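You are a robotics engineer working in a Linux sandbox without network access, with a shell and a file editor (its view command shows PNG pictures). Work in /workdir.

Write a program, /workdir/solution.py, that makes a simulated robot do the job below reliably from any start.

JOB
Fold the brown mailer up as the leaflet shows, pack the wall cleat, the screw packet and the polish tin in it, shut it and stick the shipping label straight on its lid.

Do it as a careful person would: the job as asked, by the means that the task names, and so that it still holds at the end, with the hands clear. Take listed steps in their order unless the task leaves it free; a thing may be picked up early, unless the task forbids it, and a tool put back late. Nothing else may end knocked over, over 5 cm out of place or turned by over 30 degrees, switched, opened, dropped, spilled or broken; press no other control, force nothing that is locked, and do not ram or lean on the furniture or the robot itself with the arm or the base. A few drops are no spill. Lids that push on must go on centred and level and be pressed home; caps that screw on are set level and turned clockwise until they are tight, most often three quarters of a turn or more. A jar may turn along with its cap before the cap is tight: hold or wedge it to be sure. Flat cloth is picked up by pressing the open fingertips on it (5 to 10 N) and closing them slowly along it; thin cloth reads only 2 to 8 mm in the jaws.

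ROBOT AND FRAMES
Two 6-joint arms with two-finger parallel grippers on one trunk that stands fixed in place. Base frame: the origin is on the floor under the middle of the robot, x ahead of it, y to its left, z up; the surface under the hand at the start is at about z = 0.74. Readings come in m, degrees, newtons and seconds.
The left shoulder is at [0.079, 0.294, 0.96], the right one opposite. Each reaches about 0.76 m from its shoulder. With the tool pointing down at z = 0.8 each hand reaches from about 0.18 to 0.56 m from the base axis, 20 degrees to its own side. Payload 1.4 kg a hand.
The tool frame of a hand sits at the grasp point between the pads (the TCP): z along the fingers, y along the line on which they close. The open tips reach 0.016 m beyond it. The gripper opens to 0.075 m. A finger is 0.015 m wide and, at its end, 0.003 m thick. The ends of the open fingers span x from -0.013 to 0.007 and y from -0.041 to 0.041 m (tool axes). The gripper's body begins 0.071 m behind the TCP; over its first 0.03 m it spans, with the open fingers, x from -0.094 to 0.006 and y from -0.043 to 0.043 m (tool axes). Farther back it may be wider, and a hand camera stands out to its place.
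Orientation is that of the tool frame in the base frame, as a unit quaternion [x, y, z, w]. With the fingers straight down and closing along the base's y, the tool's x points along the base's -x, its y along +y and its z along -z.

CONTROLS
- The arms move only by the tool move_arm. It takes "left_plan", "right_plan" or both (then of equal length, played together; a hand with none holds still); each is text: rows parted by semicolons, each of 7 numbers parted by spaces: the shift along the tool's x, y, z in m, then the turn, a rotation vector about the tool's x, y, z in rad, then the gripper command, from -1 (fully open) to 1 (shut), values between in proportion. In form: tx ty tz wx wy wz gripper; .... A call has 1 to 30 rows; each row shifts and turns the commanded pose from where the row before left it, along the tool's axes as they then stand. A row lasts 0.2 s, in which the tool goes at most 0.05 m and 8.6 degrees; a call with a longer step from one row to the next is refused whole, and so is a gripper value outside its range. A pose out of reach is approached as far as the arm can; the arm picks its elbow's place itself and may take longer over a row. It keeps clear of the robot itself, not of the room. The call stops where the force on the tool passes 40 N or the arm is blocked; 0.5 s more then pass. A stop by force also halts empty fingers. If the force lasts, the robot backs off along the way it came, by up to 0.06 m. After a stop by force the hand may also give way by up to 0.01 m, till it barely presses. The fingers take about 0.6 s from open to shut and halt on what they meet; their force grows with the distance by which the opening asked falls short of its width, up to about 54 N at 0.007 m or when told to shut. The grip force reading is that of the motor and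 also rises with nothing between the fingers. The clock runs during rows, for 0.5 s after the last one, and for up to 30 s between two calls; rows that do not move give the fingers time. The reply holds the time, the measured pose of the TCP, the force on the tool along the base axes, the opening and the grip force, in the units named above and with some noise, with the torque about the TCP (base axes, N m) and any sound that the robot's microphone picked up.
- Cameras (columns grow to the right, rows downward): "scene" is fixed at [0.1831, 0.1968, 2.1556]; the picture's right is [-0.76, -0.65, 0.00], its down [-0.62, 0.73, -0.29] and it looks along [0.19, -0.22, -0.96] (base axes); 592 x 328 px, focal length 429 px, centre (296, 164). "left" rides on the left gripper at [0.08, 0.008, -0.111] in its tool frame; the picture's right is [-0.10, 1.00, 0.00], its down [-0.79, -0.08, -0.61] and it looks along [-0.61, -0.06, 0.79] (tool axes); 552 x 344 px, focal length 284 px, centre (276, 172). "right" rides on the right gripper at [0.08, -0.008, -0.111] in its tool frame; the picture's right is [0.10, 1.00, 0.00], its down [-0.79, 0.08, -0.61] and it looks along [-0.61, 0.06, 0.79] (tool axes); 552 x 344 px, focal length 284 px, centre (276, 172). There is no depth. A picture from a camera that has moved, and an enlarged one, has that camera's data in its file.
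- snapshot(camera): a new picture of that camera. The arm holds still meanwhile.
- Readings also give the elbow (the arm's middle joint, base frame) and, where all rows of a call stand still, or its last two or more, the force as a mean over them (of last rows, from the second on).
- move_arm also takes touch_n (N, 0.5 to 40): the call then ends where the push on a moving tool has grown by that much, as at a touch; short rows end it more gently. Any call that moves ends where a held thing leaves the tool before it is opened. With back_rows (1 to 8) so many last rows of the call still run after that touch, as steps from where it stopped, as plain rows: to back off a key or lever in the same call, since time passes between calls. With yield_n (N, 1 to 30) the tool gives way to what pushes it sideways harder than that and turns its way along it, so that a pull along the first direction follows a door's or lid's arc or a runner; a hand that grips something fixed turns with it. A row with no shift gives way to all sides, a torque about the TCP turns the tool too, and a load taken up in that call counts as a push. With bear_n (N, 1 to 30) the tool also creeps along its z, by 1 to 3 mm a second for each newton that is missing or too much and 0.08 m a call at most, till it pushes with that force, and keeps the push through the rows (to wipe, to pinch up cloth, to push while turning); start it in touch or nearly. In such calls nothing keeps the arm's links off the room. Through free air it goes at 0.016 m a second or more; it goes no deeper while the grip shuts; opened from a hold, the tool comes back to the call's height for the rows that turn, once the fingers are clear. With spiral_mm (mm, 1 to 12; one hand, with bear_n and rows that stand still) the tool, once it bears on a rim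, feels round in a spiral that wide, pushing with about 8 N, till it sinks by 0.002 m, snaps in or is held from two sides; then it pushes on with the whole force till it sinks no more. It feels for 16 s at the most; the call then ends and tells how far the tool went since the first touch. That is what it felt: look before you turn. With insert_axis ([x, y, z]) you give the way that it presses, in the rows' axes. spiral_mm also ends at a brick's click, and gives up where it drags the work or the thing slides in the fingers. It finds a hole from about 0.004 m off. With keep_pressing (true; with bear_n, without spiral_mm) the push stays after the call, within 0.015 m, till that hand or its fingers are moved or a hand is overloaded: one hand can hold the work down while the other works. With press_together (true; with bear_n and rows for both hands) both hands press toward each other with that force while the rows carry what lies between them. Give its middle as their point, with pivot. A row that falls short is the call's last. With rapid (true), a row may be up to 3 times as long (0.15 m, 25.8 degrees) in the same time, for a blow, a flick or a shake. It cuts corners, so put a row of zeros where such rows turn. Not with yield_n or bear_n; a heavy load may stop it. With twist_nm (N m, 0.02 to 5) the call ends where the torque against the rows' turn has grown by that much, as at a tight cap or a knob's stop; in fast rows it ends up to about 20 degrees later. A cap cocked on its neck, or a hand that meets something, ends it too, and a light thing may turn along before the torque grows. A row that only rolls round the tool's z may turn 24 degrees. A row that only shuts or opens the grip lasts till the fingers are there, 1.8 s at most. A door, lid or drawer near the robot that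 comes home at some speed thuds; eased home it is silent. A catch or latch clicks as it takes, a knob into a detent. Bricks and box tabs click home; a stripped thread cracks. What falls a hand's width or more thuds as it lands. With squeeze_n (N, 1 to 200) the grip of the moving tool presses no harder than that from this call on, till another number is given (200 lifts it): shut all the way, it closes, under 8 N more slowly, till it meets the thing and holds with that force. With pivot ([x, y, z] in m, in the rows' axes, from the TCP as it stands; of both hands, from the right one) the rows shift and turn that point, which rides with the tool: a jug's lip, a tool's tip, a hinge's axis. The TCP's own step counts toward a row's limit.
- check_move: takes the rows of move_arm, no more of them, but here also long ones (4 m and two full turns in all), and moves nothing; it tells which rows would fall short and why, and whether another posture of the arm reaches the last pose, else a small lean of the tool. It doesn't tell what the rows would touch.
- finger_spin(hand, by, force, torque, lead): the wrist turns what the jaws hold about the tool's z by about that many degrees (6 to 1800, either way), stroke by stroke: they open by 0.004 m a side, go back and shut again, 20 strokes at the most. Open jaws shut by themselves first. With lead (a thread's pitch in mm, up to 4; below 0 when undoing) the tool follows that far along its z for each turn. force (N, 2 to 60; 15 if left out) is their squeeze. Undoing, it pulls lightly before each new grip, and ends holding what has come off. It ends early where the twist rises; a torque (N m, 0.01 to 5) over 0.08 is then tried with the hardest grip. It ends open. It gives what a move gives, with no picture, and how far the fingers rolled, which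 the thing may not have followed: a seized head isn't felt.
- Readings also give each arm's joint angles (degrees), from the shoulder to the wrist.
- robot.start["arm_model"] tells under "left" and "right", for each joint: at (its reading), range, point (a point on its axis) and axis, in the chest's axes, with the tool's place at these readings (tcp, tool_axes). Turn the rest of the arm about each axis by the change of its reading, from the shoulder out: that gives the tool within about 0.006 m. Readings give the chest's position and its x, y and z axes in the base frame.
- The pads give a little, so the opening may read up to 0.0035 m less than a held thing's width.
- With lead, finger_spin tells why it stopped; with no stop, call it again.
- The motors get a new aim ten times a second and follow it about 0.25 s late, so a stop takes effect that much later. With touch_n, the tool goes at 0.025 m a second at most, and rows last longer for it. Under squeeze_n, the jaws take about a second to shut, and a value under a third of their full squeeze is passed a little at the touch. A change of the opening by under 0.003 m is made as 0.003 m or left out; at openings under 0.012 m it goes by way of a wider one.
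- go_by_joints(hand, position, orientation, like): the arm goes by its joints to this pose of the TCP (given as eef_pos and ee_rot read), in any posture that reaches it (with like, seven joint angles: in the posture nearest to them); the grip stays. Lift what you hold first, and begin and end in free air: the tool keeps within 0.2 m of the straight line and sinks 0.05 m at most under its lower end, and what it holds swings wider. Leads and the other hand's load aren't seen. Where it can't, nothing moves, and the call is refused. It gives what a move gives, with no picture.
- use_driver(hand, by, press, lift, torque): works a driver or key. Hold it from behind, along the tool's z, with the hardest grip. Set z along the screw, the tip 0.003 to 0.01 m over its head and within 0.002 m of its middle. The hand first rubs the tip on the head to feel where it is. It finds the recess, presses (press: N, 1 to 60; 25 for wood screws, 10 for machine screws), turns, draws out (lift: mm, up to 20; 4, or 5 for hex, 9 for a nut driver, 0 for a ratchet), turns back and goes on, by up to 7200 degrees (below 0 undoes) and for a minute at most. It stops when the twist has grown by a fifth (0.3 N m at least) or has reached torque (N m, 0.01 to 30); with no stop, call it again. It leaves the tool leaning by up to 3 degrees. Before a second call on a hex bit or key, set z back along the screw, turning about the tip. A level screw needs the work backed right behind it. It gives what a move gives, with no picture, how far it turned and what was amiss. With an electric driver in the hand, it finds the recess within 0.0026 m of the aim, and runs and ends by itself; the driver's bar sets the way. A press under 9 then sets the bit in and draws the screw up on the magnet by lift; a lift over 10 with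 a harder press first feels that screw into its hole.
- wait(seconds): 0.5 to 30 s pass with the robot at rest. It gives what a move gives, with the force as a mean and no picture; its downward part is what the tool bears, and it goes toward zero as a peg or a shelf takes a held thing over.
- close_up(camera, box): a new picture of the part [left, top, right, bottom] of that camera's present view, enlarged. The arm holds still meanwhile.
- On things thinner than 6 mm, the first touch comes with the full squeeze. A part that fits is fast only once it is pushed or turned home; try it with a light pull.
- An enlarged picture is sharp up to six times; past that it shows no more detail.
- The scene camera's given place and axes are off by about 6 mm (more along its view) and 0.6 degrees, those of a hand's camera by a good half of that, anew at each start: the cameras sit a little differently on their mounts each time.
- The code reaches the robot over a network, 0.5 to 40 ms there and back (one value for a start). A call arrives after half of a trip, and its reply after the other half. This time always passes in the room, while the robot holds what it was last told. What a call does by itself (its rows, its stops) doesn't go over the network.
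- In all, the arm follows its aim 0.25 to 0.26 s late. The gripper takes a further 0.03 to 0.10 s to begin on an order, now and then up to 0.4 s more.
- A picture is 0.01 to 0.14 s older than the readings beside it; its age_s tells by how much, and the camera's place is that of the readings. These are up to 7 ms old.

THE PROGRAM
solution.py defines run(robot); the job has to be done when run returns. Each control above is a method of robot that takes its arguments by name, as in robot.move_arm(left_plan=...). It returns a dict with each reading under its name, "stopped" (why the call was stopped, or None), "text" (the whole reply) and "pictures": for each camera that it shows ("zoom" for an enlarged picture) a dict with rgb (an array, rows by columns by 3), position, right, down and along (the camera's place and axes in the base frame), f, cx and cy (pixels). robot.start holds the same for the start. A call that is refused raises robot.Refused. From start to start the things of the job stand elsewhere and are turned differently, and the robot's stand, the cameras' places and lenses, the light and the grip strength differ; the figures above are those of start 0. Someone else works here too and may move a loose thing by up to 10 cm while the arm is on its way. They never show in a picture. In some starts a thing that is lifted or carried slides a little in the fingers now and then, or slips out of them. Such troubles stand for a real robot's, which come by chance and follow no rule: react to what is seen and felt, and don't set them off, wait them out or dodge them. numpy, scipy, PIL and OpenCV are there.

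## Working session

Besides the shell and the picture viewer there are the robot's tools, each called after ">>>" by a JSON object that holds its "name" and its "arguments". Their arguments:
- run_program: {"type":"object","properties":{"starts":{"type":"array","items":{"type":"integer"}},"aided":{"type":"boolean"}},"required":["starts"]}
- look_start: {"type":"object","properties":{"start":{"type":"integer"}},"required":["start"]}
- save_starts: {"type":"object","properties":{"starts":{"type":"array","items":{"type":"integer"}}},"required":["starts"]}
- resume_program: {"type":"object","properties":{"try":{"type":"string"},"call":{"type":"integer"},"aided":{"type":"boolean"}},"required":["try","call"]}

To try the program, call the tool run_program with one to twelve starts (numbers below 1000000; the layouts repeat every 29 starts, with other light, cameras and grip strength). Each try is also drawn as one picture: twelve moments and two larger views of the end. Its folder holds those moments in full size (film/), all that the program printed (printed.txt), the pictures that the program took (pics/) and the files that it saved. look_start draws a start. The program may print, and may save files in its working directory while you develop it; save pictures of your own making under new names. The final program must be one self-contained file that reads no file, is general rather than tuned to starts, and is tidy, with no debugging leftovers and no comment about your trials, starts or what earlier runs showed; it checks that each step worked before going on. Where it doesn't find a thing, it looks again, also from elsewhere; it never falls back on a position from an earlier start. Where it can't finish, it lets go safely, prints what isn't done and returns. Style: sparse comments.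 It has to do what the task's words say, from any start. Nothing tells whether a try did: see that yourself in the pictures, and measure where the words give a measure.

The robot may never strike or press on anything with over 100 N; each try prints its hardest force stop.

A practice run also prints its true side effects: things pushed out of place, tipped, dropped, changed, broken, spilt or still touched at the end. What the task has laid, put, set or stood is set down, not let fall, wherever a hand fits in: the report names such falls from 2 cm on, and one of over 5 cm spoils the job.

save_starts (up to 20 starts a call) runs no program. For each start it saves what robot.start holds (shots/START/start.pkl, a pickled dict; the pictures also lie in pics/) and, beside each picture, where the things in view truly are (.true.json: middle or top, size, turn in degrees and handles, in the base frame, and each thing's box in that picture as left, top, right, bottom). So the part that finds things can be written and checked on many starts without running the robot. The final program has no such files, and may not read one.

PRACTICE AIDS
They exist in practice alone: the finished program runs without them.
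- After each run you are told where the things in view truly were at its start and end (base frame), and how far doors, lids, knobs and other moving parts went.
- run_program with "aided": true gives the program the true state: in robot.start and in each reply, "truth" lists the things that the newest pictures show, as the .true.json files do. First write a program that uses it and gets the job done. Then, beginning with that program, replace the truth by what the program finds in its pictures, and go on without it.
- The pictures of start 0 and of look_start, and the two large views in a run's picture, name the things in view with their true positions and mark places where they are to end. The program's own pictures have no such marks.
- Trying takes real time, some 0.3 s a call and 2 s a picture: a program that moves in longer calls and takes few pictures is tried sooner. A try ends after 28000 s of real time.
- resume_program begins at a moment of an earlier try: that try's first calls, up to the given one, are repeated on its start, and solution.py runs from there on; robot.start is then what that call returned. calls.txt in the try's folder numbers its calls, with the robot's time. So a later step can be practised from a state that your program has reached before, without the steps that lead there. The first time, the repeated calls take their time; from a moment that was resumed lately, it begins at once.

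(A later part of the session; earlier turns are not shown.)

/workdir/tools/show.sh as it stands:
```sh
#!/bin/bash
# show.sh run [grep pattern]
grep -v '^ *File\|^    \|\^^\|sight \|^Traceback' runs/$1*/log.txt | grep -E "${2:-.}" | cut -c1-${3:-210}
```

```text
truly, at the end (base frame, m): brown mailer middle [0.399, -0.014, 0.741], turned -88.0 degrees; wall cleat middle [0.381, 0.306, 0.748], turned 91.0 degrees; brown mailer inside top [0.403, -0.014, 0.743], turned -88.0 degrees; screw packet middle [0.552, 0.256, 0.748], turned -4.0 degrees; polish tin middle [0.491, 0.294, 0.748], turned -3.0 degrees; shipping label middle [0.56, -0.459, 0.815], turned -115.0 degrees; brown mailer left front ear middle [0.356, 0.085, 0.777], turned to 89.4 degrees (shut 90.0, open 0.0); brown mailer right back ear middle [0.451, -0.114, 0.783], turned to 87.2 degrees (shut 90.0, open 0.0); brown mailer left outer wall middle [0.394, 0.124, 0.742], turned to 0.1 degrees (shut 90.0, open 0.0); brown mailer right front ear middle [0.363, -0.115, 0.777], turned to 90.4 degrees (shut 90.0, open 0.0); brown mailer right outer wall middle [0.403, -0.152, 0.742], turned to 0.7 degrees (shut 90.0, open 0.0); brown mailer left back ear middle [0.444, 0.088, 0.783], turned to 88.8 degrees (shut 90.0, open 0.0); brown mailer left wall top middle [0.393, 0.162, 0.742], turned to 12.1 degrees (shut 90.0, open 0.0); brown mailer right wall top middle [0.404, -0.19, 0.742], turned to 0.2 degrees (shut 90.0, open 0.0); brown mailer front wall middle [0.33, -0.016, 0.776], turned to 84.4 degrees (shut 90.0, open 0.0); brown mailer left inner wall middle [0.392, 0.198, 0.75], turned to -0.5 degrees (shut 90.0, open 0.0)
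truly, parts that move: brown mailer front wall turns from 90 (shut) to 0 (open) degrees: 0 at the start, -0.3 to 141.8 on the way, 84.4 at the end; brown mailer left front ear turns from 90 (shut) to 0 (open) degrees: -0 at the start, -14.1 to 172 on the way, 89.4 at the end; brown mailer right front ear turns from 90 (shut) to 0 (open) degrees: -0 at the start, -14.1 to 172 on the way, 90.4 at the end; brown mailer right outer wall turns from 90 (shut) to 0 (open) degrees: 0 at the start, 0 to 2.1 on the way, 0.7 at the end; brown mailer right wall top turns from 90 (shut) to 0 (open) degrees: 0 at the start, -0.1 to 0.2 on the way, 0.2 at the end; brown mailer right inner wall turns from 90 (shut) to 0 (open) degrees: 0 at the start, 0 to 0.1 on the way, 0.1 at the end; brown mailer left outer wall turns from 90 (shut) to 0 (open) degrees: 0 at the start, 0 to 3.5 on the way, 0.1 at the end; brown mailer right back ear turns from 90 (shut) to 0 (open) degrees: 0 at the start, 0 to 172 on the way, 87.2 at the end
FAILED fold_sides 311 Trouble('the tabs of the left wall do not click home')

start 9: the program ran to its end; ended at 780 s after 419 calls; force stops 5, the hardest at 40 N; side effects: none; picture: runs/083_start9/film.png
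truly, at the start (base frame, m): brown mailer middle [0.383, -0.011, 0.741], turned -97.0 degrees; wall cleat middle [0.359, 0.33, 0.748], turned -104.0 degrees; brown mailer inside top [0.387, -0.011, 0.743], turned -97.0 degrees; screw packet middle [0.615, 0.358, 0.748], turned 31.0 degrees; polish tin middle [0.493, 0.355, 0.748], turned -54.0 degrees; shipping label middle [0.331, -0.395, 0.815], turned -73.0 degrees; brown mailer right front ear middle [0.269, -0.127, 0.741], turned to -0.0 degrees (shut 90.0, open 0.0); brown mailer right outer wall middle [0.366, -0.148, 0.741], turned to 0.0 degrees (shut 90.0, open 0.0); brown mailer front wall middle [0.284, 0.001, 0.741], turned to 0.0 degrees (shut 90.0, open 0.0); brown mailer right wall top middle [0.361, -0.185, 0.741], turned to 0.0 degrees (shut 90.0, open 0.0); brown mailer right inner wall middle [0.357, -0.222, 0.741], turned to 0.0 degrees (shut 90.0, open 0.0); brown mailer right back ear middle [0.465, -0.152, 0.741], turned to 0.0 degrees (shut 90.0, open 0.0); brown mailer back wall middle [0.482, -0.023, 0.741], turned to -0.0 degrees (shut 90.0, open 0.0); brown mailer left front ear middle [0.301, 0.13, 0.741], turned to -0.0 degrees (shut 90.0, open 0.0); brown mailer left outer wall middle [0.4, 0.126, 0.741], turned to 0.0 degrees (shut 90.0, open 0.0); brown mailer right lid wing middle [0.566, -0.153, 0.741], turned to 0.0 degrees (shut 90.0, open 0.0)
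truly, at the end (base frame, m): shipping label middle [0.331, -0.395, 0.815], turned -73.0 degrees; label feeder middle [0.363, -0.385, 0.777], turned -73.0 degrees; brown mailer left wall top middle [0.354, 0.099, 0.811], turned to 81.3 degrees (shut 90.0, open 0.0); brown mailer right wall top middle [0.372, -0.101, 0.811], turned to 81.4 degrees (shut 90.0, open 0.0); brown mailer left outer wall middle [0.354, 0.102, 0.776], turned to 89.7 degrees (shut 90.0, open 0.0); brown mailer right outer wall middle [0.373, -0.104, 0.776], turned to 89.7 degrees (shut 90.0, open 0.0); brown mailer left inner wall middle [0.355, 0.095, 0.778], turned to 98.1 degrees (shut 90.0, open 0.0); brown mailer left lid wing middle [0.355, 0.09, 0.782], turned to 92.3 degrees (shut 90.0, open 0.0); brown mailer right inner wall middle [0.372, -0.097, 0.778], turned to 98.0 degrees (shut 90.0, open 0.0); brown mailer right lid wing middle [0.372, -0.092, 0.782], turned to 92.5 degrees (shut 90.0, open 0.0); brown mailer lid middle [0.364, -0.001, 0.808], turned to 91.0 degrees (shut 90.0, open 0.0); brown mailer front wall middle [0.298, -0.007, 0.776], turned to 89.2 degrees (shut 90.0, open 0.0); brown mailer tuck flap middle [0.301, -0.007, 0.775], turned to 88.7 degrees (shut 90.0, open 0.0); brown mailer back wall middle [0.428, 0.005, 0.776], turned to 91.1 degrees (shut 90.0, open 0.0); fence lock lever middle [0.64, 0.56, 0.935], turned to -0.0 degrees (shut 0.0, open 75.0)
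truly, parts that move: brown mailer right front ear turns from 90 (shut) to 0 (open) degrees: -0 at the start, -26.9 to 172 on the way, 89.6 at the end; brown mailer right outer wall turns from 90 (shut) to 0 (open) degrees: 0 at the start, 0 to 90.4 on the way, 89.7 at the end; brown mailer front wall turns from 90 (shut) to 0 (open) degrees: 0 at the start, 0 to 146.2 on the way, 89.2 at the end; brown mailer right wall top turns from 90 (shut) to 0 (open) degrees: 0 at the start, -0.1 to 98 on the way, 81.4 at the end; brown mailer right inner wall turns from 90 (shut) to 0 (open) degrees: 0 at the start, 0 to 110.7 on the way, 98 at the end; brown mailer right back ear turns from 90 (shut) to 0 (open) degrees: 0 at the start, 0 to 172 on the way, 89.6 at the end; brown mailer back wall turns from 90 (shut) to 0 (open) degrees: -0 at the start, -0 to 92.1 on the way, 91.1 at the end; brown mailer left front ear turns from 90 (shut) to 0 (open) degrees: -0 at the start, -26.9 to 172 on the way, 89.6 at the end
FAILED label 416 Trouble('the label does not come off its feeder')

start 14: the program ran to its end; ended at 563 s after 301 calls; force stops 0; side effects: none; picture: runs/083_start14/film.png
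truly, at the start (base frame, m): brown mailer middle [0.339, 0.052, 0.741], turned -116.0 degrees; wall cleat middle [0.228, 0.311, 0.748], turned -141.0 degrees; brown mailer inside top [0.343, 0.05, 0.743], turned -116.0 degrees; screw packet middle [0.509, 0.37, 0.748], turned -59.0 degrees; polish tin middle [0.509, 0.192, 0.748], turned -177.0 degrees; shipping label middle [0.248, -0.387, 0.815], turned -108.0 degrees; brown mailer right outer wall middle [0.278, -0.072, 0.741], turned to 0.0 degrees (shut 90.0, open 0.0); brown mailer right wall top middle [0.262, -0.106, 0.741], turned to 0.0 degrees (shut 90.0, open 0.0); brown mailer right front ear middle [0.193, -0.021, 0.741], turned to -0.0 degrees (shut 90.0, open 0.0); brown mailer right inner wall middle [0.245, -0.14, 0.741], turned to 0.0 degrees (shut 90.0, open 0.0); brown mailer left front ear middle [0.308, 0.211, 0.741], turned to -0.0 degrees (shut 90.0, open 0.0); brown mailer right back ear middle [0.371, -0.108, 0.741], turned to 0.0 degrees (shut 90.0, open 0.0); brown mailer front wall middle [0.25, 0.096, 0.741], turned to 0.0 degrees (shut 90.0, open 0.0); brown mailer left outer wall middle [0.4, 0.175, 0.741], turned to 0.0 degrees (shut 90.0, open 0.0); brown mailer left wall top middle [0.417, 0.209, 0.741], turned to 0.0 degrees (shut 90.0, open 0.0); brown mailer left inner wall middle [0.433, 0.243, 0.741], turned to 0.0 degrees (shut 90.0, open 0.0)
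truly, at the end (base frame, m): brown mailer middle [0.391, -0.001, 0.742], turned -91.0 degrees; wall cleat middle [0.3, 0.406, 0.748], turned -90.0 degrees; brown mailer inside top [0.395, -0.001, 0.743], turned -91.0 degrees; screw packet middle [0.509, 0.37, 0.748], turned -59.0 degrees; polish tin middle [0.309, 0.338, 0.748], turned 168.0 degrees; shipping label middle [0.248, -0.387, 0.815], turned -108.0 degrees; label feeder middle [0.28, -0.397, 0.777], turned -108.0 degrees; brown mailer right inner wall middle [0.387, -0.214, 0.742], turned to -0.0 degrees (shut 90.0, open 0.0); brown mailer left inner wall middle [0.395, 0.212, 0.742], turned to 0.0 degrees (shut 90.0, open 0.0); brown mailer right wall top middle [0.388, -0.177, 0.742], turned to 0.1 degrees (shut 90.0, open 0.0); brown mailer left front ear middle [0.294, 0.13, 0.742], turned to 0.0 degrees (shut 90.0, open 0.0); brown mailer left wall top middle [0.394, 0.175, 0.742], turned to 0.3 degrees (shut 90.0, open 0.0); brown mailer right front ear middle [0.29, -0.129, 0.742], turned to 0.1 degrees (shut 90.0, open 0.0); brown mailer right outer wall middle [0.388, -0.139, 0.742], turned to 0.0 degrees (shut 90.0, open 0.0); brown mailer left outer wall middle [0.393, 0.137, 0.742], turned to 0.0 degrees (shut 90.0, open 0.0); brown mailer right back ear middle [0.459, -0.101, 0.786], turned to 90.9 degrees (shut 90.0, open 0.0)
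truly, parts that move: brown mailer right outer wall turns from 90 (shut) to 0 (open) degrees: 0 at the start, 0 to 0.2 on the way, 0 at the end; brown mailer right wall top turns from 90 (shut) to 0 (open) degrees: 0 at the start, 0 to 0.2 on the way, 0.1 at the end; brown mailer right front ear turns from 90 (shut) to 0 (open) degrees: -0 at the start, -0 to 0.2 on the way, 0.1 at the end; brown mailer right inner wall turns from 90 (shut) to 0 (open) degrees: 0 at the start, 0 to 0 on the way, -0 at the end; brown mailer left front ear turns from 90 (shut) to 0 (open) degrees: -0 at the start, -0 to 0.1 on the way, 0 at the end; brown mailer right back ear turns from 90 (shut) to 0 (open) degrees: 0 at the start, 0 to 172 on the way, 90.9 at the end; brown mailer front wall turns from 90 (shut) to 0 (open) degrees: 0 at the start, 0 to 1.1 on the way, -0 at the end; brown mailer left outer wall turns from 90 (shut) to 0 (open) degrees: 0 at the start, 0 to 0.1 on the way, 0 at the end
FAILED fold_front 298 Trouble('the front wall does not stay folded')

start 17: the program ran to its end; ended at 433 s after 250 calls; force stops 0; side effects: none; picture: runs/083_start17/film.png
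truly, at the start (base frame, m): brown mailer middle [0.441, -0.206, 0.741], turned -98.0 degrees; wall cleat middle [0.414, 0.129, 0.748], turned 72.0 degrees; brown mailer inside top [0.445, -0.207, 0.743], turned -98.0 degrees; screw packet middle [0.63, -0.005, 0.748], turned -118.0 degrees; polish tin middle [0.658, 0.185, 0.748], turned -47.0 degrees; shipping label middle [0.451, -0.588, 0.815], turned -101.0 degrees; brown mailer right front ear middle [0.325, -0.321, 0.741], turned to -0.0 degrees (shut 90.0, open 0.0); brown mailer right inner wall middle [0.411, -0.417, 0.741], turned to 0.0 degrees (shut 90.0, open 0.0); brown mailer right wall top middle [0.416, -0.381, 0.741], turned to 0.0 degrees (shut 90.0, open 0.0); label feeder middle [0.483, -0.594, 0.777], turned -101.0 degrees; brown mailer right outer wall middle [0.421, -0.343, 0.741], turned to 0.0 degrees (shut 90.0, open 0.0); fence lock lever middle [0.69, 0.36, 0.935], turned to -0.0 degrees (shut 0.0, open 75.0); brown mailer front wall middle [0.342, -0.192, 0.741], turned to 0.0 degrees (shut 90.0, open 0.0); brown mailer right back ear middle [0.52, -0.349, 0.741], turned to 0.0 degrees (shut 90.0, open 0.0)
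truly, at the end (base frame, m): brown mailer middle [0.395, -0.074, 0.785], turned -123.0 degrees; wall cleat middle [0.385, 0.221, 0.748], turned 94.0 degrees; brown mailer inside top [0.398, -0.077, 0.783], turned -123.0 degrees; screw packet middle [0.537, 0.114, 0.748], turned -91.0 degrees; polish tin middle [0.513, 0.206, 0.748], turned -57.0 degrees; shipping label middle [0.451, -0.588, 0.815], turned -101.0 degrees; brown mailer right inner wall middle [0.28, -0.254, 0.784], turned to 0.3 degrees (shut 90.0, open 0.0); brown mailer right wall top middle [0.3, -0.222, 0.784], turned to 0.3 degrees (shut 90.0, open 0.0); brown mailer right front ear middle [0.328, -0.151, 0.851], turned to 91.2 degrees (shut 90.0, open 0.0); brown mailer right outer wall middle [0.32, -0.19, 0.784], turned to 0.8 degrees (shut 90.0, open 0.0); brown mailer right back ear middle [0.411, -0.203, 0.772], turned to 90.8 degrees (shut 90.0, open 0.0); brown mailer front wall middle [0.358, -0.052, 0.86], turned to 63.7 degrees (shut 90.0, open 0.0); brown mailer right lid wing middle [0.486, -0.274, 0.742], turned to 1.0 degrees (shut 90.0, open 0.0); brown mailer left front ear middle [0.44, 0.024, 0.854], turned to 73.7 degrees (shut 90.0, open 0.0); brown mailer back wall middle [0.467, -0.121, 0.743], turned to 39.5 degrees (shut 90.0, open 0.0); brown mailer left inner wall middle [0.515, 0.101, 0.794], turned to 1.2 degrees (shut 90.0, open 0.0)
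truly, parts that move: brown mailer right front ear turns from 90 (shut) to 0 (open) degrees: -0 at the start, -25.2 to 172 on the way, 91.2 at the end; brown mailer right inner wall turns from 90 (shut) to 0 (open) degrees: 0 at the start, -0.1 to 0.3 on the way, 0.3 at the end; brown mailer right wall top turns from 90 (shut) to 0 (open) degrees: 0 at the start, -0.1 to 0.3 on the way, 0.3 at the end; brown mailer right outer wall turns from 90 (shut) to 0 (open) degrees: 0 at the start, -0.7 to 0.8 on the way, 0.8 at the end; fence lock lever turns from 0 (shut) to 75 (open) degrees: -0 at the start, -0 to -0 on the way, -0 at the end; brown mailer front wall turns from 90 (shut) to 0 (open) degrees: 0 at the start, 0 to 145.6 on the way, 63.7 at the end; brown mailer right back ear turns from 90 (shut) to 0 (open) degrees: 0 at the start, 0 to 172 on the way, 90.8 at the end; brown mailer left front ear turns from 90 (shut) to 0 (open) degrees: -0 at the start, -25.2 to 172 on the way, 73.7 at the end
FAILED fold_front 247 Trouble('the mailer does not look as it should')

start 20: the program ran to its end; ended at 559 s after 299 calls; force stops 0; side effects: none; picture: runs/083_start20/film.png
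truly, at the start (base frame, m): brown mailer middle [0.321, -0.055, 0.741], turned -95.0 degrees; wall cleat middle [0.297, 0.3, 0.748], turned -31.0 degrees; brown mailer inside top [0.325, -0.056, 0.743], turned -95.0 degrees; screw packet middle [0.604, 0.186, 0.748], turned -148.0 degrees; polish tin middle [0.421, 0.269, 0.748], turned 176.0 degrees; shipping label middle [0.31, -0.445, 0.815], turned -61.0 degrees; brown mailer left inner wall middle [0.339, 0.157, 0.741], turned to 0.0 degrees (shut 90.0, open 0.0); brown mailer left wall top middle [0.336, 0.12, 0.741], turned to 0.0 degrees (shut 90.0, open 0.0); brown mailer left outer wall middle [0.333, 0.082, 0.741], turned to 0.0 degrees (shut 90.0, open 0.0); brown mailer left back ear middle [0.43, 0.065, 0.741], turned to 0.0 degrees (shut 90.0, open 0.0); brown mailer right outer wall middle [0.309, -0.193, 0.741], turned to 0.0 degrees (shut 90.0, open 0.0); brown mailer back wall middle [0.421, -0.064, 0.741], turned to -0.0 degrees (shut 90.0, open 0.0); brown mailer left front ear middle [0.234, 0.082, 0.741], turned to -0.0 degrees (shut 90.0, open 0.0); brown mailer front wall middle [0.221, -0.047, 0.741], turned to 0.0 degrees (shut 90.0, open 0.0); brown mailer right back ear middle [0.408, -0.193, 0.741], turned to 0.0 degrees (shut 90.0, open 0.0); brown mailer right wall top middle [0.305, -0.231, 0.741], turned to 0.0 degrees (shut 90.0, open 0.0)
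truly, at the end (base frame, m): brown mailer middle [0.385, -0.002, 0.741], turned -87.0 degrees; wall cleat middle [0.322, 0.351, 0.748], turned -90.0 degrees; brown mailer inside top [0.389, -0.002, 0.743], turned -87.0 degrees; screw packet middle [0.447, 0.341, 0.748], turned -91.0 degrees; polish tin middle [0.25, 0.293, 0.748], turned -139.0 degrees; shipping label middle [0.31, -0.445, 0.815], turned -61.0 degrees; label feeder middle [0.339, -0.429, 0.777], turned -61.0 degrees; brown mailer left inner wall middle [0.374, 0.21, 0.742], turned to -0.0 degrees (shut 90.0, open 0.0); brown mailer right inner wall middle [0.395, -0.215, 0.742], turned to -0.0 degrees (shut 90.0, open 0.0); brown mailer left wall top middle [0.376, 0.173, 0.742], turned to 0.3 degrees (shut 90.0, open 0.0); brown mailer right front ear middle [0.292, -0.137, 0.742], turned to 0.1 degrees (shut 90.0, open 0.0); brown mailer right wall top middle [0.393, -0.178, 0.742], turned to 0.3 degrees (shut 90.0, open 0.0); brown mailer left front ear middle [0.28, 0.122, 0.742], turned to 0.1 degrees (shut 90.0, open 0.0); brown mailer left outer wall middle [0.378, 0.135, 0.742], turned to 0.0 degrees (shut 90.0, open 0.0); brown mailer right outer wall middle [0.391, -0.14, 0.742], turned to 0.1 degrees (shut 90.0, open 0.0); brown mailer left back ear middle [0.449, 0.101, 0.786], turned to 89.2 degrees (shut 90.0, open 0.0)
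truly, parts that move: brown mailer left inner wall turns from 90 (shut) to 0 (open) degrees: 0 at the start, 0 to 0 on the way, -0 at the end; brown mailer left wall top turns from 90 (shut) to 0 (open) degrees: 0 at the start, 0 to 0.3 on the way, 0.3 at the end; brown mailer left outer wall turns from 90 (shut) to 0 (open) degrees: 0 at the start, 0 to 0.2 on the way, 0 at the end; brown mailer left back ear turns from 90 (shut) to 0 (open) degrees: 0 at the start, 0 to 172 on the way, 89.2 at the end; brown mailer right outer wall turns from 90 (shut) to 0 (open) degrees: 0 at the start, 0 to 0.2 on the way, 0.1 at the end; brown mailer back wall turns from 90 (shut) to 0 (open) degrees: -0 at the start, -0 to 92 on the way, 42.9 at the end; brown mailer left front ear turns from 90 (shut) to 0 (open) degrees: -0 at the start, -0 to 0.2 on the way, 0.1 at the end; brown mailer front wall turns from 90 (shut) to 0 (open) degrees: 0 at the start, 0 to 0.4 on the way, 0 at the end
FAILED fold_front 296 Trouble('the front wall does not stay folded')

start 23: the program ran to its end; ended at 600 s after 311 calls; force stops 0; side effects: none; picture: runs/083_start23/film.png
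truly, at the start (base frame, m): brown mailer middle [0.253, 0.017, 0.741], turned -80.0 degrees; wall cleat middle [0.333, 0.404, 0.748], turned 107.0 degrees; brown mailer inside top [0.257, 0.018, 0.743], turned -80.0 degrees; screw packet middle [0.462, 0.283, 0.748], turned 176.0 degrees; polish tin middle [0.376, 0.279, 0.748], turned 37.0 degrees; shipping label middle [0.263, -0.363, 0.815], turned -118.0 degrees; brown mailer right outer wall middle [0.277, -0.119, 0.741], turned to 0.0 degrees (shut 90.0, open 0.0); brown mailer back wall middle [0.352, 0.035, 0.741], turned to -0.0 degrees (shut 90.0, open 0.0); brown mailer right back ear middle [0.373, -0.093, 0.741], turned to 0.0 degrees (shut 90.0, open 0.0); brown mailer left back ear middle [0.327, 0.162, 0.741], turned to 0.0 degrees (shut 90.0, open 0.0); brown mailer front wall middle [0.155, 0.0, 0.741], turned to 0.0 degrees (shut 90.0, open 0.0); brown mailer right wall top middle [0.284, -0.156, 0.741], turned to 0.0 degrees (shut 90.0, open 0.0); brown mailer right front ear middle [0.179, -0.128, 0.741], turned to -0.0 degrees (shut 90.0, open 0.0); brown mailer left inner wall middle [0.216, 0.227, 0.741], turned to 0.0 degrees (shut 90.0, open 0.0); brown mailer left lid wing middle [0.429, 0.168, 0.741], turned to 0.0 degrees (shut 90.0, open 0.0); brown mailer left wall top middle [0.222, 0.19, 0.741], turned to 0.0 degrees (shut 90.0, open 0.0)
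truly, at the end (base frame, m): brown mailer middle [0.382, 0.0, 0.742], turned -89.0 degrees; wall cleat middle [0.36, 0.393, 0.748], turned 106.0 degrees; brown mailer inside top [0.386, 0.0, 0.743], turned -89.0 degrees; screw packet middle [0.367, 0.314, 0.748], turned -90.0 degrees; polish tin middle [0.286, 0.315, 0.748], turned 141.0 degrees; shipping label middle [0.263, -0.363, 0.815], turned -118.0 degrees; label feeder middle [0.292, -0.378, 0.777], turned -118.0 degrees; brown mailer left inner wall middle [0.378, 0.213, 0.742], turned to -0.0 degrees (shut 90.0, open 0.0); brown mailer right inner wall middle [0.385, -0.213, 0.742], turned to -0.0 degrees (shut 90.0, open 0.0); brown mailer left wall top middle [0.378, 0.176, 0.742], turned to 0.2 degrees (shut 90.0, open 0.0); brown mailer right wall top middle [0.385, -0.176, 0.742], turned to 0.3 degrees (shut 90.0, open 0.0); brown mailer right front ear middle [0.285, -0.131, 0.742], turned to 0.0 degrees (shut 90.0, open 0.0); brown mailer left front ear middle [0.281, 0.128, 0.742], turned to 0.1 degrees (shut 90.0, open 0.0); brown mailer left outer wall middle [0.379, 0.138, 0.742], turned to 0.0 degrees (shut 90.0, open 0.0); brown mailer right outer wall middle [0.384, -0.138, 0.742], turned to 0.1 degrees (shut 90.0, open 0.0); brown mailer left back ear middle [0.449, 0.101, 0.786], turned to 89.5 degrees (shut 90.0, open 0.0)
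truly, parts that move: brown mailer right outer wall turns from 90 (shut) to 0 (open) degrees: 0 at the start, 0 to 0.2 on the way, 0.1 at the end; brown mailer back wall turns from 90 (shut) to 0 (open) degrees: -0 at the start, -0 to 92 on the way, 43.1 at the end; brown mailer right back ear turns from 90 (shut) to 0 (open) degrees: 0 at the start, 0 to 172 on the way, 90.5 at the end; brown mailer left back ear turns from 90 (shut) to 0 (open) degrees: 0 at the start, 0 to 172 on the way, 89.5 at the end; brown mailer front wall turns from 90 (shut) to 0 (open) degrees: 0 at the start, 0 to 1.1 on the way, -0 at the end; brown mailer right wall top turns from 90 (shut) to 0 (open) degrees: 0 at the start, 0 to 0.3 on the way, 0.3 at the end; brown mailer right front ear turns from 90 (shut) to 0 (open) degrees: -0 at the start, -0 to 0.1 on the way, 0 at the end; brown mailer left inner wall turns from 90 (shut) to 0 (open) degrees: 0 at the start, 0 to 0 on the way, -0 at the end
FAILED fold_front 308 Trouble('the front wall does not stay folded')

start 28: the program ran to its end; ended at 692 s after 370 calls; force stops 1, the hardest at 43 N; side effects: kit mailer lid is still touched; kit mailer flap is still touched; picture: runs/083_start28/film.png
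truly, at the start (base frame, m): brown mailer middle [0.382, 0.006, 0.741], turned -74.0 degrees; wall cleat middle [0.486, 0.312, 0.748], turned -18.0 degrees; brown mailer inside top [0.386, 0.007, 0.743], turned -74.0 degrees; screw packet middle [0.605, 0.293, 0.748], turned 67.0 degrees; polish tin middle [0.361, 0.347, 0.748], turned 170.0 degrees; shipping label middle [0.484, -0.352, 0.815], turned -58.0 degrees; brown mailer right front ear middle [0.322, -0.145, 0.741], turned to -0.0 degrees (shut 90.0, open 0.0); brown mailer front wall middle [0.286, -0.02, 0.741], turned to 0.0 degrees (shut 90.0, open 0.0); brown mailer right outer wall middle [0.419, -0.127, 0.741], turned to 0.0 degrees (shut 90.0, open 0.0); brown mailer right wall top middle [0.429, -0.163, 0.741], turned to 0.0 degrees (shut 90.0, open 0.0); brown mailer right inner wall middle [0.439, -0.199, 0.741], turned to 0.0 degrees (shut 90.0, open 0.0); brown mailer right back ear middle [0.512, -0.092, 0.741], turned to 0.0 degrees (shut 90.0, open 0.0); brown mailer back wall middle [0.478, 0.033, 0.741], turned to -0.0 degrees (shut 90.0, open 0.0); brown mailer left front ear middle [0.252, 0.104, 0.741], turned to -0.0 degrees (shut 90.0, open 0.0); brown mailer left outer wall middle [0.345, 0.139, 0.741], turned to 0.0 degrees (shut 90.0, open 0.0); brown mailer left wall top middle [0.335, 0.176, 0.741], turned to 0.0 degrees (shut 90.0, open 0.0)
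truly, at the end (base frame, m): brown mailer middle [0.386, 0.016, 0.741], turned -88.0 degrees; wall cleat middle [0.424, 0.018, 0.751], turned 180.0 degrees; brown mailer inside top [0.39, 0.017, 0.743], turned -88.0 degrees; screw packet middle [0.37, 0.057, 0.751], turned 2.0 degrees; polish tin middle [0.363, -0.018, 0.751], turned -174.0 degrees; shipping label middle [0.484, -0.352, 0.815], turned -58.0 degrees; brown mailer tuck flap middle [0.327, 0.014, 0.84], turned to 95.2 degrees (shut 90.0, open 0.0); brown mailer lid middle [0.395, 0.017, 0.84], turned to 63.2 degrees (shut 90.0, open 0.0); brown mailer front wall middle [0.318, 0.014, 0.776], turned to 87.0 degrees (shut 90.0, open 0.0); brown mailer left lid wing middle [0.379, 0.107, 0.817], turned to 92.3 degrees (shut 90.0, open 0.0); brown mailer left wall top middle [0.382, 0.117, 0.811], turned to 81.7 degrees (shut 90.0, open 0.0); brown mailer back wall middle [0.451, 0.019, 0.776], turned to 89.5 degrees (shut 90.0, open 0.0); brown mailer left inner wall middle [0.382, 0.113, 0.777], turned to 97.7 degrees (shut 90.0, open 0.0); brown mailer right lid wing middle [0.386, -0.075, 0.817], turned to 92.4 degrees (shut 90.0, open 0.0); brown mailer left outer wall middle [0.381, 0.12, 0.776], turned to 89.6 degrees (shut 90.0, open 0.0); brown mailer right wall top middle [0.39, -0.084, 0.811], turned to 81.9 degrees (shut 90.0, open 0.0)
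truly, parts that move: brown mailer right front ear turns from 90 (shut) to 0 (open) degrees: -0 at the start, -21.7 to 172 on the way, 89.6 at the end; brown mailer front wall turns from 90 (shut) to 0 (open) degrees: 0 at the start, 0 to 144.4 on the way, 87 at the end; brown mailer right outer wall turns from 90 (shut) to 0 (open) degrees: 0 at the start, 0 to 90.4 on the way, 89.7 at the end; brown mailer right wall top turns from 90 (shut) to 0 (open) degrees: 0 at the start, 0 to 98.1 on the way, 81.9 at the end; brown mailer right inner wall turns from 90 (shut) to 0 (open) degrees: 0 at the start, 0 to 105.5 on the way, 97.6 at the end; brown mailer right back ear turns from 90 (shut) to 0 (open) degrees: 0 at the start, 0 to 172 on the way, 89.6 at the end; brown mailer back wall turns from 90 (shut) to 0 (open) degrees: -0 at the start, -0 to 92 on the way, 89.5 at the end; brown mailer left front ear turns from 90 (shut) to 0 (open) degrees: -0 at the start, -21.7 to 172 on the way, 89.6 at the end
FAILED shut 367 Trouble('stopped in row 4 (left hand): the force on the tool passed its limit at 43 N (the readings are from after the stop); the commanded pose is now the measured one')
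```

```bash
cd /workdir; for s in 14 20 23; do echo == $s; tools/show.sh 083_start$s | awk '/CK 3/{f=1} f' | grep -E 'beyond|down|edge|seen|held|lifted' | head -14; done; for s in 0 1 2 3 6 9 28 17; do echo == $s; tools/show.sh 083_start$s | awk '/CK 3/{f=1} f' | grep -E 'beyond|down r|edge|front=' | head -5; done
```

```text
== 14
[205]   held l [40.  34.3 -0.8] [ 2.4 -0.5 23.9] w0.0 
[208]   down r [  32.4 -112.6    6.7] [-2.2 -2.2 20.7] w60.0 
[209] beyond -3.5 3.3 [-12.4  -3.7  19.5]
[210]   down r [  31.8 -112.9    7.2] [-0.6  1.  19.4] w60.0 
[211] beyond -2.2 3.2 [-11.9  -3.1  16.6]
[212]   down r [  32.3 -112.1    7.2] [-0.7 -2.4 17.9] w60.0 
[213] beyond -0.90 0.46 [-10.7  -3.6  10.2]
[214]   edge r [ 21.  -78.4  31. ] [-0.7 -0.2 -3.3] w60.0 
[215]   lifted r [ 23.8 -55.9  68.3] [-1.4 -2.6 -0.8] w36.0 
[221] seen [369.9   2.8] -89.3 0.82 front=-1 | (370 4 -89 0) Lbe=90
[224]   held l [38.1 36.7 -0.4] [ 0.1  0.3 24.4] w0.0 
[227]   down r [  29.1 -113.7    7. ] [-2.  -2.8 19.5] w60.0 
[228] beyond -3.5 3.7 [-12.7  -2.9  17.4]
[229]   down r [  29.3 -112.6    7.5] [-0.7  0.8 15.3] w60.0 
== 20
[170]   held l [38.7 38.1 -0.2] [ 0.1  2.  21.6] w0.0 
[173]   down r [  31.5 -113.7    6.9] [-3.5 -2.2 24.3] w59.9 
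[174] beyond -3.5 5.1 [-12.   -1.7  24.8]
[175]   down r [  30.8 -113.8    7.4] [-1.2 -0.3 22.3] w59.9 
[176] beyond -2.2 5.1 [-11.   -1.1  16.8]
[177]   down r [  30.8 -113.8    7.4] [-1.6  0.2 18.6] w59.9 
[178] beyond -0.90 -2.8 [-9.2 -3.4  6.2]
[179]   edge r [ 20.7 -78.2  31.1] [-0.6  0.4 -2.9] w60.2 
[180]   lifted r [ 24.7 -55.2  68.7] [-1.9 -3.   0.2] w36.1 
[186] seen [375.7  -1.1] -88.3 0.88 front=-2 | (375 -2 -88 0) Lbe=89
[189]   held l [39.6 39.1 -0.9] [ 2.7 -1.4 22.2] w0.0 
[192]   down r [  30.9 -111.9    7.1] [-3.5 -2.2 23.9] w59.9 
[193] beyond -3.5 3.5 [-12.7  -1.9  25.1]
[194]   down r [  30.8 -112.     7. ] [-3.8 -2.3 25.8] w59.9 
== 23
[189]   held l [38.3 35.3  1.3] [ 1.1  0.4 24.4] w0.0 
[192]   down r [  30.6 -114.4    7.8] [-2.7 -1.8 20.3] w60.0 
[193] beyond -3.5 5.5 [-12.5  -3.   18.6]
[194]   down r [  30.3 -114.3    8.4] [-1.3  0.5 18.8] w60.0 
[195] beyond -2.2 5.5 [-12.   -2.3  16.6]
[196]   down r [  30.  -114.4    8.3] [ 0.1  1.1 15.1] w60.0 
[197] beyond -0.90 5.3 [-11.8  -2.9  12. ]
[198]   down r [  29.9 -114.     8.6] [ 0.2  0.1 10.3] w60.0 
[199] beyond 0.40 -2.7 [-8.3 -1.1  6. ]
[200]   edge r [ 19.9 -80.2  32.7] [ 0.3 -0.2 -3. ] w60.3 
[201]   lifted r [ 23.7 -56.2  68.9] [-3.  -2.7  0.6] w36.3 
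[207] seen [378.4   1. ] -89.2 0.77 front=-1 | (378 1 -89 0) Lbe=90
[210]   held l [38.2 34.6  0.5] [ 0.5  0.7 24.6] w0.0 
[213]   down r [  30.  -114.4    7.7] [-2.5 -2.  22.1] w60.0 
== 0
[180]   down r [  31.3 -114.8    3.5] [-1.  -0.4  2.5] w60.0 
[181] beyond -3.5 -3.2 [-9.7 -3.7  1.6]
[182]   edge r [ 29.2 -99.8  21.9] [-5.  -1.  -6.3] w60.4 
[189] seen [375.8  -0.4] -86.8 0.70 front=67 | (375 2 -87 0) Lbe=89 Lfe=-5 Rbe=90 Rfe=-5
[203] seen [377.3  -1.2] -87.8 0.65 Lfe=3 front=70 | (377 1 -88 0) Lbe=89 Lfe=90 Rbe=90 Rfe=-5
== 1
runs/083_start1/log.txt:[168]   down r [  29.4 -113.7    2.8] [-1.2  0.2  2.5] w60.0 
runs/083_start1/log.txt:[169] beyond -3.5 -2.5 [-9.5 -2.5  1.1]
runs/083_start1/log.txt:[170]   edge r [  28.5 -100.8   19.9] [-5.2 -0.2 -6.1] w60.4 
runs/083_start1/log.txt:[177] seen [381.7  -5.3] -84.5 0.65 front=84 | (381 -6 -84 0) Lbe=89 Lfe=-6 Rfe=-6
runs/083_start1/log.txt:[191] seen [383.4  -6.3] -85.6 0.65 Lfe=93 front=85 | (383 -7 -85 0) Lbe=89 Lfe=90 Rfe=-6
== 2
runs/083_start2/log.txt:[156]   down r [  29.9 -113.     3. ] [-0.2  1.2  1.6] w60.1 
runs/083_start2/log.txt:[157] beyond -3.5 -4.7 [-8.8 -1.4  0.8]
runs/083_start2/log.txt:[158]   edge r [ 28.3 -98.8  20.2] [-4.5 -0.6 -5.4] w60.5 
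runs/083_start2/log.txt:[165] seen [376.4  -1.2] -85.5 0.72 front=83 | (376 -1 -85 0) Lbe=90
runs/083_start2/log.txt:[179] seen [376.9  -1.5] -85.9 0.72 Lfe=92 front=83 | (376 -2 -86 0) Lbe=89 Lfe=90
== 3
[335]   down r [  29.6 -113.1    3.7] [ 0.2 -0.4  1.8] w60.0 
[336] beyond -3.5 -4.0 [-9.5 -3.6  0.6]
[337]   edge r [ 29.  -99.2  22.7] [-4.9 -0.7 -6.1] w60.6 
[344] seen [378.7 -23.1] -85.5 0.56 front=85 | (377 -20 -86 0) Lfe=-9 Rbe=91 Rfe=-9
[359] seen [379.3 -27.4] -85.8 0.50 Lfe=0 front=85 | (378 -25 -86 0) Lfe=48 Rbe=91 Rfe=-9
== 6
[247]   down r [  30.7 -115.3    5.1] [-0.3 -0.5  2.3] w60.0 
[248] beyond -3.5 -2.1 [-9.4 -2.6  2.1]
[249]   edge r [  29.1 -101.1   22.1] [-5.9 -1.  -5.4] w60.6 
[256] seen [387.1 -19. ] -85.0 0.60 front=83 | (385 -17 -85 0) Lbe=89 Rbe=91
[270] seen [388.4 -19.9] -86.1 0.62 Lfe=93 front=84 | (387 -18 -86 0) Lbe=89 Lfe=91 Rbe=91
== 9
[150]   down r [  31.  -112.2    1.6] [-1.1 -1.   3. ] w60.2 
[151] beyond -3.5 -4.4 [-9.7 -3.3  1.3]
[152]   edge r [ 29.  -98.6  18.9] [-5.4 -1.1 -7.1] w60.5 
[159] seen [375.3   1.3] -86.2 0.66 front=86 | (373 2 -86 0) Lbe=89 Lfe=-12 Rfe=-12
[174] seen [375.7   0.7] -86.7 0.69 Lfe=92 front=87 | (373 1 -87 0) Lbe=89 Lfe=90 Rfe=-12
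== 28
[153]   down r [  29.5 -114.1    2. ] [-0.6 -0.3  2.3] w60.1 
[154] beyond -3.5 -3.4 [-8.7 -4.2  0.9]
[155]   edge r [ 30.2 -99.8  19.3] [-4.1  1.4 -5.6] w60.5 
[162] seen [371.6  18.9] -85.7 0.67 front=85 | (370 18 -85 0) Lbe=89 Lfe=-8 Rfe=-8
[177] seen [372.4  18.6] -86.3 0.63 Lfe=92 front=85 | (371 18 -86 0) Lbe=89 Lfe=90 Rfe=-8
== 17
[189]   down r [  30.1 -113.     3.1] [-0.2 -0.6  2.7] w60.0 
[190] beyond -3.5 -3.5 [-10.1  -3.    1.5]
[191]   edge r [ 27.7 -98.7  22.9] [-5.9 -0.2 -7.6] w60.7 
[198] seen [ 377.7 -123. ] -86.5 0.63 front=84 | (377 -123 -86 0) back=44 front=86 Rbe=91 Rfe=-11
[212] seen [ 378.2 -123.5] -87.0 0.63 Lfe=92 front=82 | (378 -123 -87 0) back=44 front=84 Lfe=90 Rbe=91 Rfe=-11
```

```bash
cd /workdir && echo == 0; tools/show.sh 083_start0 | awk '/CK 3/{f=1} f' | grep -E 'seen|Look|shut|STOP' ; echo == 3; tools/show.sh 083_start3 | awk '/CK 1/{f=1} f' | grep -E 'seen|Look|STOP|CK|stage' | cut -c1-150 | head -60
```

```text
== 0
[189] seen [375.8  -0.4] -86.8 0.70 front=67 | (375 2 -87 0) Lbe=89 Lfe=-5 Rbe=90 Rfe=-5
[197]   shut l [ 75.1 -64.5  35.1] [ 3.  -1.2  0.3] w6.8 
[203] seen [377.3  -1.2] -87.8 0.65 Lfe=3 front=70 | (377 1 -88 0) Lbe=89 Lfe=90 Rbe=90 Rfe=-5
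[211]   shut l [ 75.3 -64.7  35.4] [ 2.6 -1.2 -0.1] w7.2 
[217] seen [378.3  -1.8] -88.6 0.67 Lfe=4 front=68 | (378 0 -89 0) Lbe=89 Lfe=95 Rbe=90 Rfe=-5
[225]   shut l [ 75.5 -64.8  34.8] [ 0.9  1.1 -0. ] w6.8 
[231] seen [379.1  -2.4] -89.3 0.65 Lfe=-0 front=68 | (379 0 -90 0) Lbe=89 Lfe=98 Rbe=90 Rfe=-5
== 3
CK 1 46 t 54.7
[50] seen [ 434.9 -116.5] -62.6 0.85 | (435 -114 -63 0) 
[50] stage wall cleat [530. 262.]
  [56] STOPPED stopped in row 4 (left hand): the held thing left the tool; the commanded pose is now the measured one
Looking again, as stopped in row 4 (left hand): the held thing left the tool; the commanded pose is now the measured one
[64] seen [ 434.9 -116.5] -62.6 0.86 | (435 -114 -63 0) 
[64] stage wall cleat [530. 262.]
  [70] STOPPED stopped in row 4 (left hand): the held thing left the tool; the commanded pose is now the measured one
Looking again, as stopped in row 4 (left hand): the held thing left the tool; the commanded pose is now the measured one
[78] seen [ 434.9 -116.4] -62.6 0.86 | (435 -114 -63 0) 
[78] stage wall cleat [530. 262.]
  [84] STOPPED stopped in row 4 (left hand): the held thing left the tool; the commanded pose is now the measured one
Looking again, as stopped in row 4 (left hand): the held thing left the tool; the commanded pose is now the measured one
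[92] seen [ 434.9 -116.4] -62.6 0.86 | (435 -114 -63 0) 
[92] stage wall cleat [530. 262.]
Looking again, as the wall cleat is not in the fingers
[104] seen [ 434.9 -116.5] -62.6 0.86 | (435 -114 -63 0) 
[104] stage wall cleat [530. 262.]
  [110] STOPPED stopped in row 4 (left hand): the held thing left the tool; the commanded pose is now the measured one
Looking again, as stopped in row 4 (left hand): the held thing left the tool; the commanded pose is now the measured one
[118] seen [ 434.9 -116.4] -62.6 0.86 | (435 -114 -63 0) 
[118] stage wall cleat [530. 262.]
  [124] STOPPED stopped in row 4 (left hand): the held thing left the tool; the commanded pose is now the measured one
Looking again, as stopped in row 4 (left hand): the held thing left the tool; the commanded pose is now the measured one
[132] seen [ 434.9 -116.5] -62.6 0.85 | (435 -114 -63 0) 
[132] stage wall cleat [530. 262.]
  [138] STOPPED stopped in row 4 (left hand): the held thing left the tool; the commanded pose is now the measured one
Looking again, as stopped in row 4 (left hand): the held thing left the tool; the commanded pose is now the measured one
[146] seen [ 434.9 -116.5] -62.6 0.85 | (435 -114 -63 0) 
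[146] stage wall cleat [530. 262.]
  [152] STOPPED stopped in row 4 (left hand): the held thing left the tool; the commanded pose is now the measured one
Looking again, as stopped in row 4 (left hand): the held thing left the tool; the commanded pose is now the measured one
[160] seen [ 434.9 -116.4] -62.6 0.86 | (435 -114 -63 0) 
[160] stage wall cleat [530. 302.]
  [166] STOPPED stopped in row 4 (left hand): the held thing left the tool; the commanded pose is now the measured one
Looking again, as stopped in row 4 (left hand): the held thing left the tool; the commanded pose is now the measured one
[174] seen [ 434.9 -116.4] -62.6 0.85 | (435 -114 -63 0) 
[174] stage wall cleat [530. 262.]
  [180] STOPPED stopped in row 4 (left hand): the held thing left the tool; the commanded pose is now the measured one
Looking again, as stopped in row 4 (left hand): the held thing left the tool; the commanded pose is now the measured one
[188] seen [ 434.9 -116.4] -62.6 0.87 | (435 -114 -63 0) 
[188] stage wall cleat [530. 262.]
  [194] STOPPED stopped in row 4 (left hand): the held thing left the tool; the commanded pose is now the measured one
Looking again, as stopped in row 4 (left hand): the held thing left the tool; the commanded pose is now the measured one
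[202] seen [ 434.9 -116.5] -62.6 0.86 | (435 -114 -63 0) 
[202] stage wall cleat [530. 262.]
  [208] STOPPED stopped in row 4 (left hand): the held thing left the tool; the commanded pose is now the measured one
Looking again, as stopped in row 4 (left hand): the held thing left the tool; the commanded pose is now the measured one
[216] seen [ 434.7 -118.9] -61.9 0.84 | (434 -116 -62 0) 
[216] stage wall cleat [20. 40.  0.]
[230] seen [ 434.8 -118.9] -61.9 0.85 | (434 -116 -62 0) 
[230] stage wall cleat [530. 262.]
[245] seen [ 434.8 -118.9] -61.9 0.86 | (434 -116 -62 0) 
[263] seen [366.4 -42.3] -79.9 0.81 | (366 -39 -80 0) 
[279] seen [357.4 -23.9] -87.4 0.76 | (357 -21 -88 0) 
CK 2 279 t 379.2
[295] seen [357.4 -24.2] -87.4 0.77 Lbe=92 | (357 -21 -88 0) 
[311] seen [357.3 -23.6] -87.4 0.73 Rbe=102 | (357 -21 -88 0) Rbe=92
[329] seen [371.9 -20.2] -88.6 0.70 back=46 | (371 -17 -89 0) Rbe=91
CK 3 329 t 488.8
```

```bash
cd /workdir && echo == 4; tools/show.sh 083_start4 | awk '/CK 2/{f=1} f' | grep -E 'seen|Look|STOP|94|tight' ;echo == 17; tools/show.sh 083_start17 | awk '/CK 3/{f=1} f' | tail -n +10 | grep -vE '^ *$' | cut -c1-190;  echo == 6; tools/show.sh 083_start6 | awk '/CK 4/{f=1} f' | cut -c1-200
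```

```text
== 4
[145]   held r [44.4 94.7  1.4] [ 0.4 -1.  15.8] w0.0 
[151]   lifted l [106.6  94.7  58.6] [1.3 4.5 3.5] w36.5 
[158] seen [280.8   1. ] -88.4 0.81 Lbe=92 | (280 0 -88 0) Lbe=91
[161]   held l [45.7 94.8  1.3] [ 2.5  1.4 15.9] w0.0 
[174] seen [280.7   1.7] -88.3 0.76 Rbe=100 | (280 1 -88 0) Lbe=91
Looking again, as a pose was out of reach
[187] seen [277.9   0.7] -86.8 0.62 back=-1 | (277 0 -87 11) Lbe=91
Looking again, as a pose was out of reach
[200] seen [275.   -0.6] -85.7 0.60 back=-1 | (274 -2 -85 12) Lbe=91
Looking again, as a pose was out of reach
[213] seen [276.6  -0.8] -84.3 0.60 back=-1 | (276 -2 -84 13) Lbe=91
== 17
[196]   free r [ 28.  -53.6  97.7] [-0.6 -0.2 -3. ] w33.6 
[198] seen [ 377.7 -123. ] -86.5 0.63 front=84 | (377 -123 -86 0) back=44 front=86 Rbe=91 Rfe=-11
[201]   held r [ 52.3 -54.5   2. ] [ 2.4  0.1 18.1] w0.0 
[203]   behind l [ 151.8 -102.7   37.2] [-1.1  1.4  1.9] w20.0 
[204]   90 l [113.3 -54.5  40.2] [-3.3  5.7  1.4] w51.7 
[205]   150 l [ 75.1 -61.3  38.3] [-1.6  5.2  2.3] w20.0 
[206]   shut l [ 73.9 -65.8  36.8] [ 1.4 -0.3  0.7] w6.9 
[207]   open l [ 73.1 -59.8  37.9] [-3.9  4.6  0.3] w22.1 
[208]   free l [ 96.8 -54.2  98.3] [ 3.2 -4.9 -1.1] w50.1 
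[212] seen [ 378.2 -123.5] -87.0 0.63 Lfe=92 front=82 | (378 -123 -87 0) back=44 front=84 Lfe=90 Rbe=91 Rfe=-11
[215]   held l [ 51.9 -59.2   1.2] [-0.2  2.3 18.2] w0.0 
[217]   behind r [ 150.8 -100.5   38.4] [-0.4 -0.8  1.6] w20.0 
[218]   90 r [118.3 -52.1  40.3] [-2.6 -2.5  1.8] w52.0 
[219]   150 r [ 75.2 -59.7  38.1] [ 1.5 -1.  -2.3] w18.4 
[220]   shut r [ 74.6 -64.6  37.8] [ 3.4 -0.1  0. ] w7.4 
[221]   open r [ 73.3 -57.5  38.7] [-4.1 -1.5 -0.8] w22.3 
Looking again, as a pose was out of reach
[232] seen [327.2   6.8] -120.3 0.44 Rfe=-1 front=86 | (318 12 -120 25) Lfe=74 Rbe=91 Rfe=92
[236]   held l [ 48.8 -61.7  -2.6] [ 0.7 -0.1 18.2] w0.0 
Looking again, as a pose was out of reach
[247] seen [385.8 -68.9] -123.3 0.08 Rfe=-1 front=86 | (395 -74 -123 39) back=40 front=64 Lfe=74 Rbe=91 Rfe=91
<run_path>.Trouble: the mailer does not look as it should
(395 -74 -123 39) back=40 front=64 Lfe=74 Rbe=91 Rfe=91
== 6
CK 4 285 t 532.5
[290] seen [397.9 -17. ] -86.9 0.81 back=88 | (397 -15 -87 0) back=88 front=84 Lbe=89 Rbe=88 Rfe=91
[293]   tilted l [264.   -6.9  10.1] [-1.7  0.2  1.9] w0.0 
[294]   under l [239.9 -11.    4.3] [ 2.6  5.2 -1.4] w0.0 
[296]   90 l [108.3  -8.   99.1] [-4.1  3.   0.1] w71.8 
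[297]   168 l [ 94.9 -10.5  75.6] [-3.9  2.5  0.5] w71.8 
[298]   228 l [ 99.1 -13.5  34.3] [-3.5  2.6  0.8] w51.9 
[299]   250 l [99.4 -6.8 25.3] [0.2 0.2 2.4] w21.9 
[300]   shut l [102.3 -12.   23.6] [-2.   2.   0.2] w2.1 
[302]   drag l [103.5  -9.   15.9] [-7.1  5.1 16. ] w2.7 
[304]   shut l [100.4  -7.   29.9] [-0.9  1.  -0.6] w2.1 
[306]   drag l [101.9  -4.2  19.9] [-6.2  3.2 20.9] w2.7 
[308]   shut l [103.3  -6.2  32.9] [-0.7  0.4 -5.6] w2.1 
[310]   drag l [102.   -4.7  15.4] [-0.1  0.8  8. ] w2.7 
<run_path>.Trouble: the tabs of the left wall do not click home
(399 -14 -88 0) front=84 Lbe=89 Lfe=89 Ltop=12 Rbe=87 Rfe=90
```

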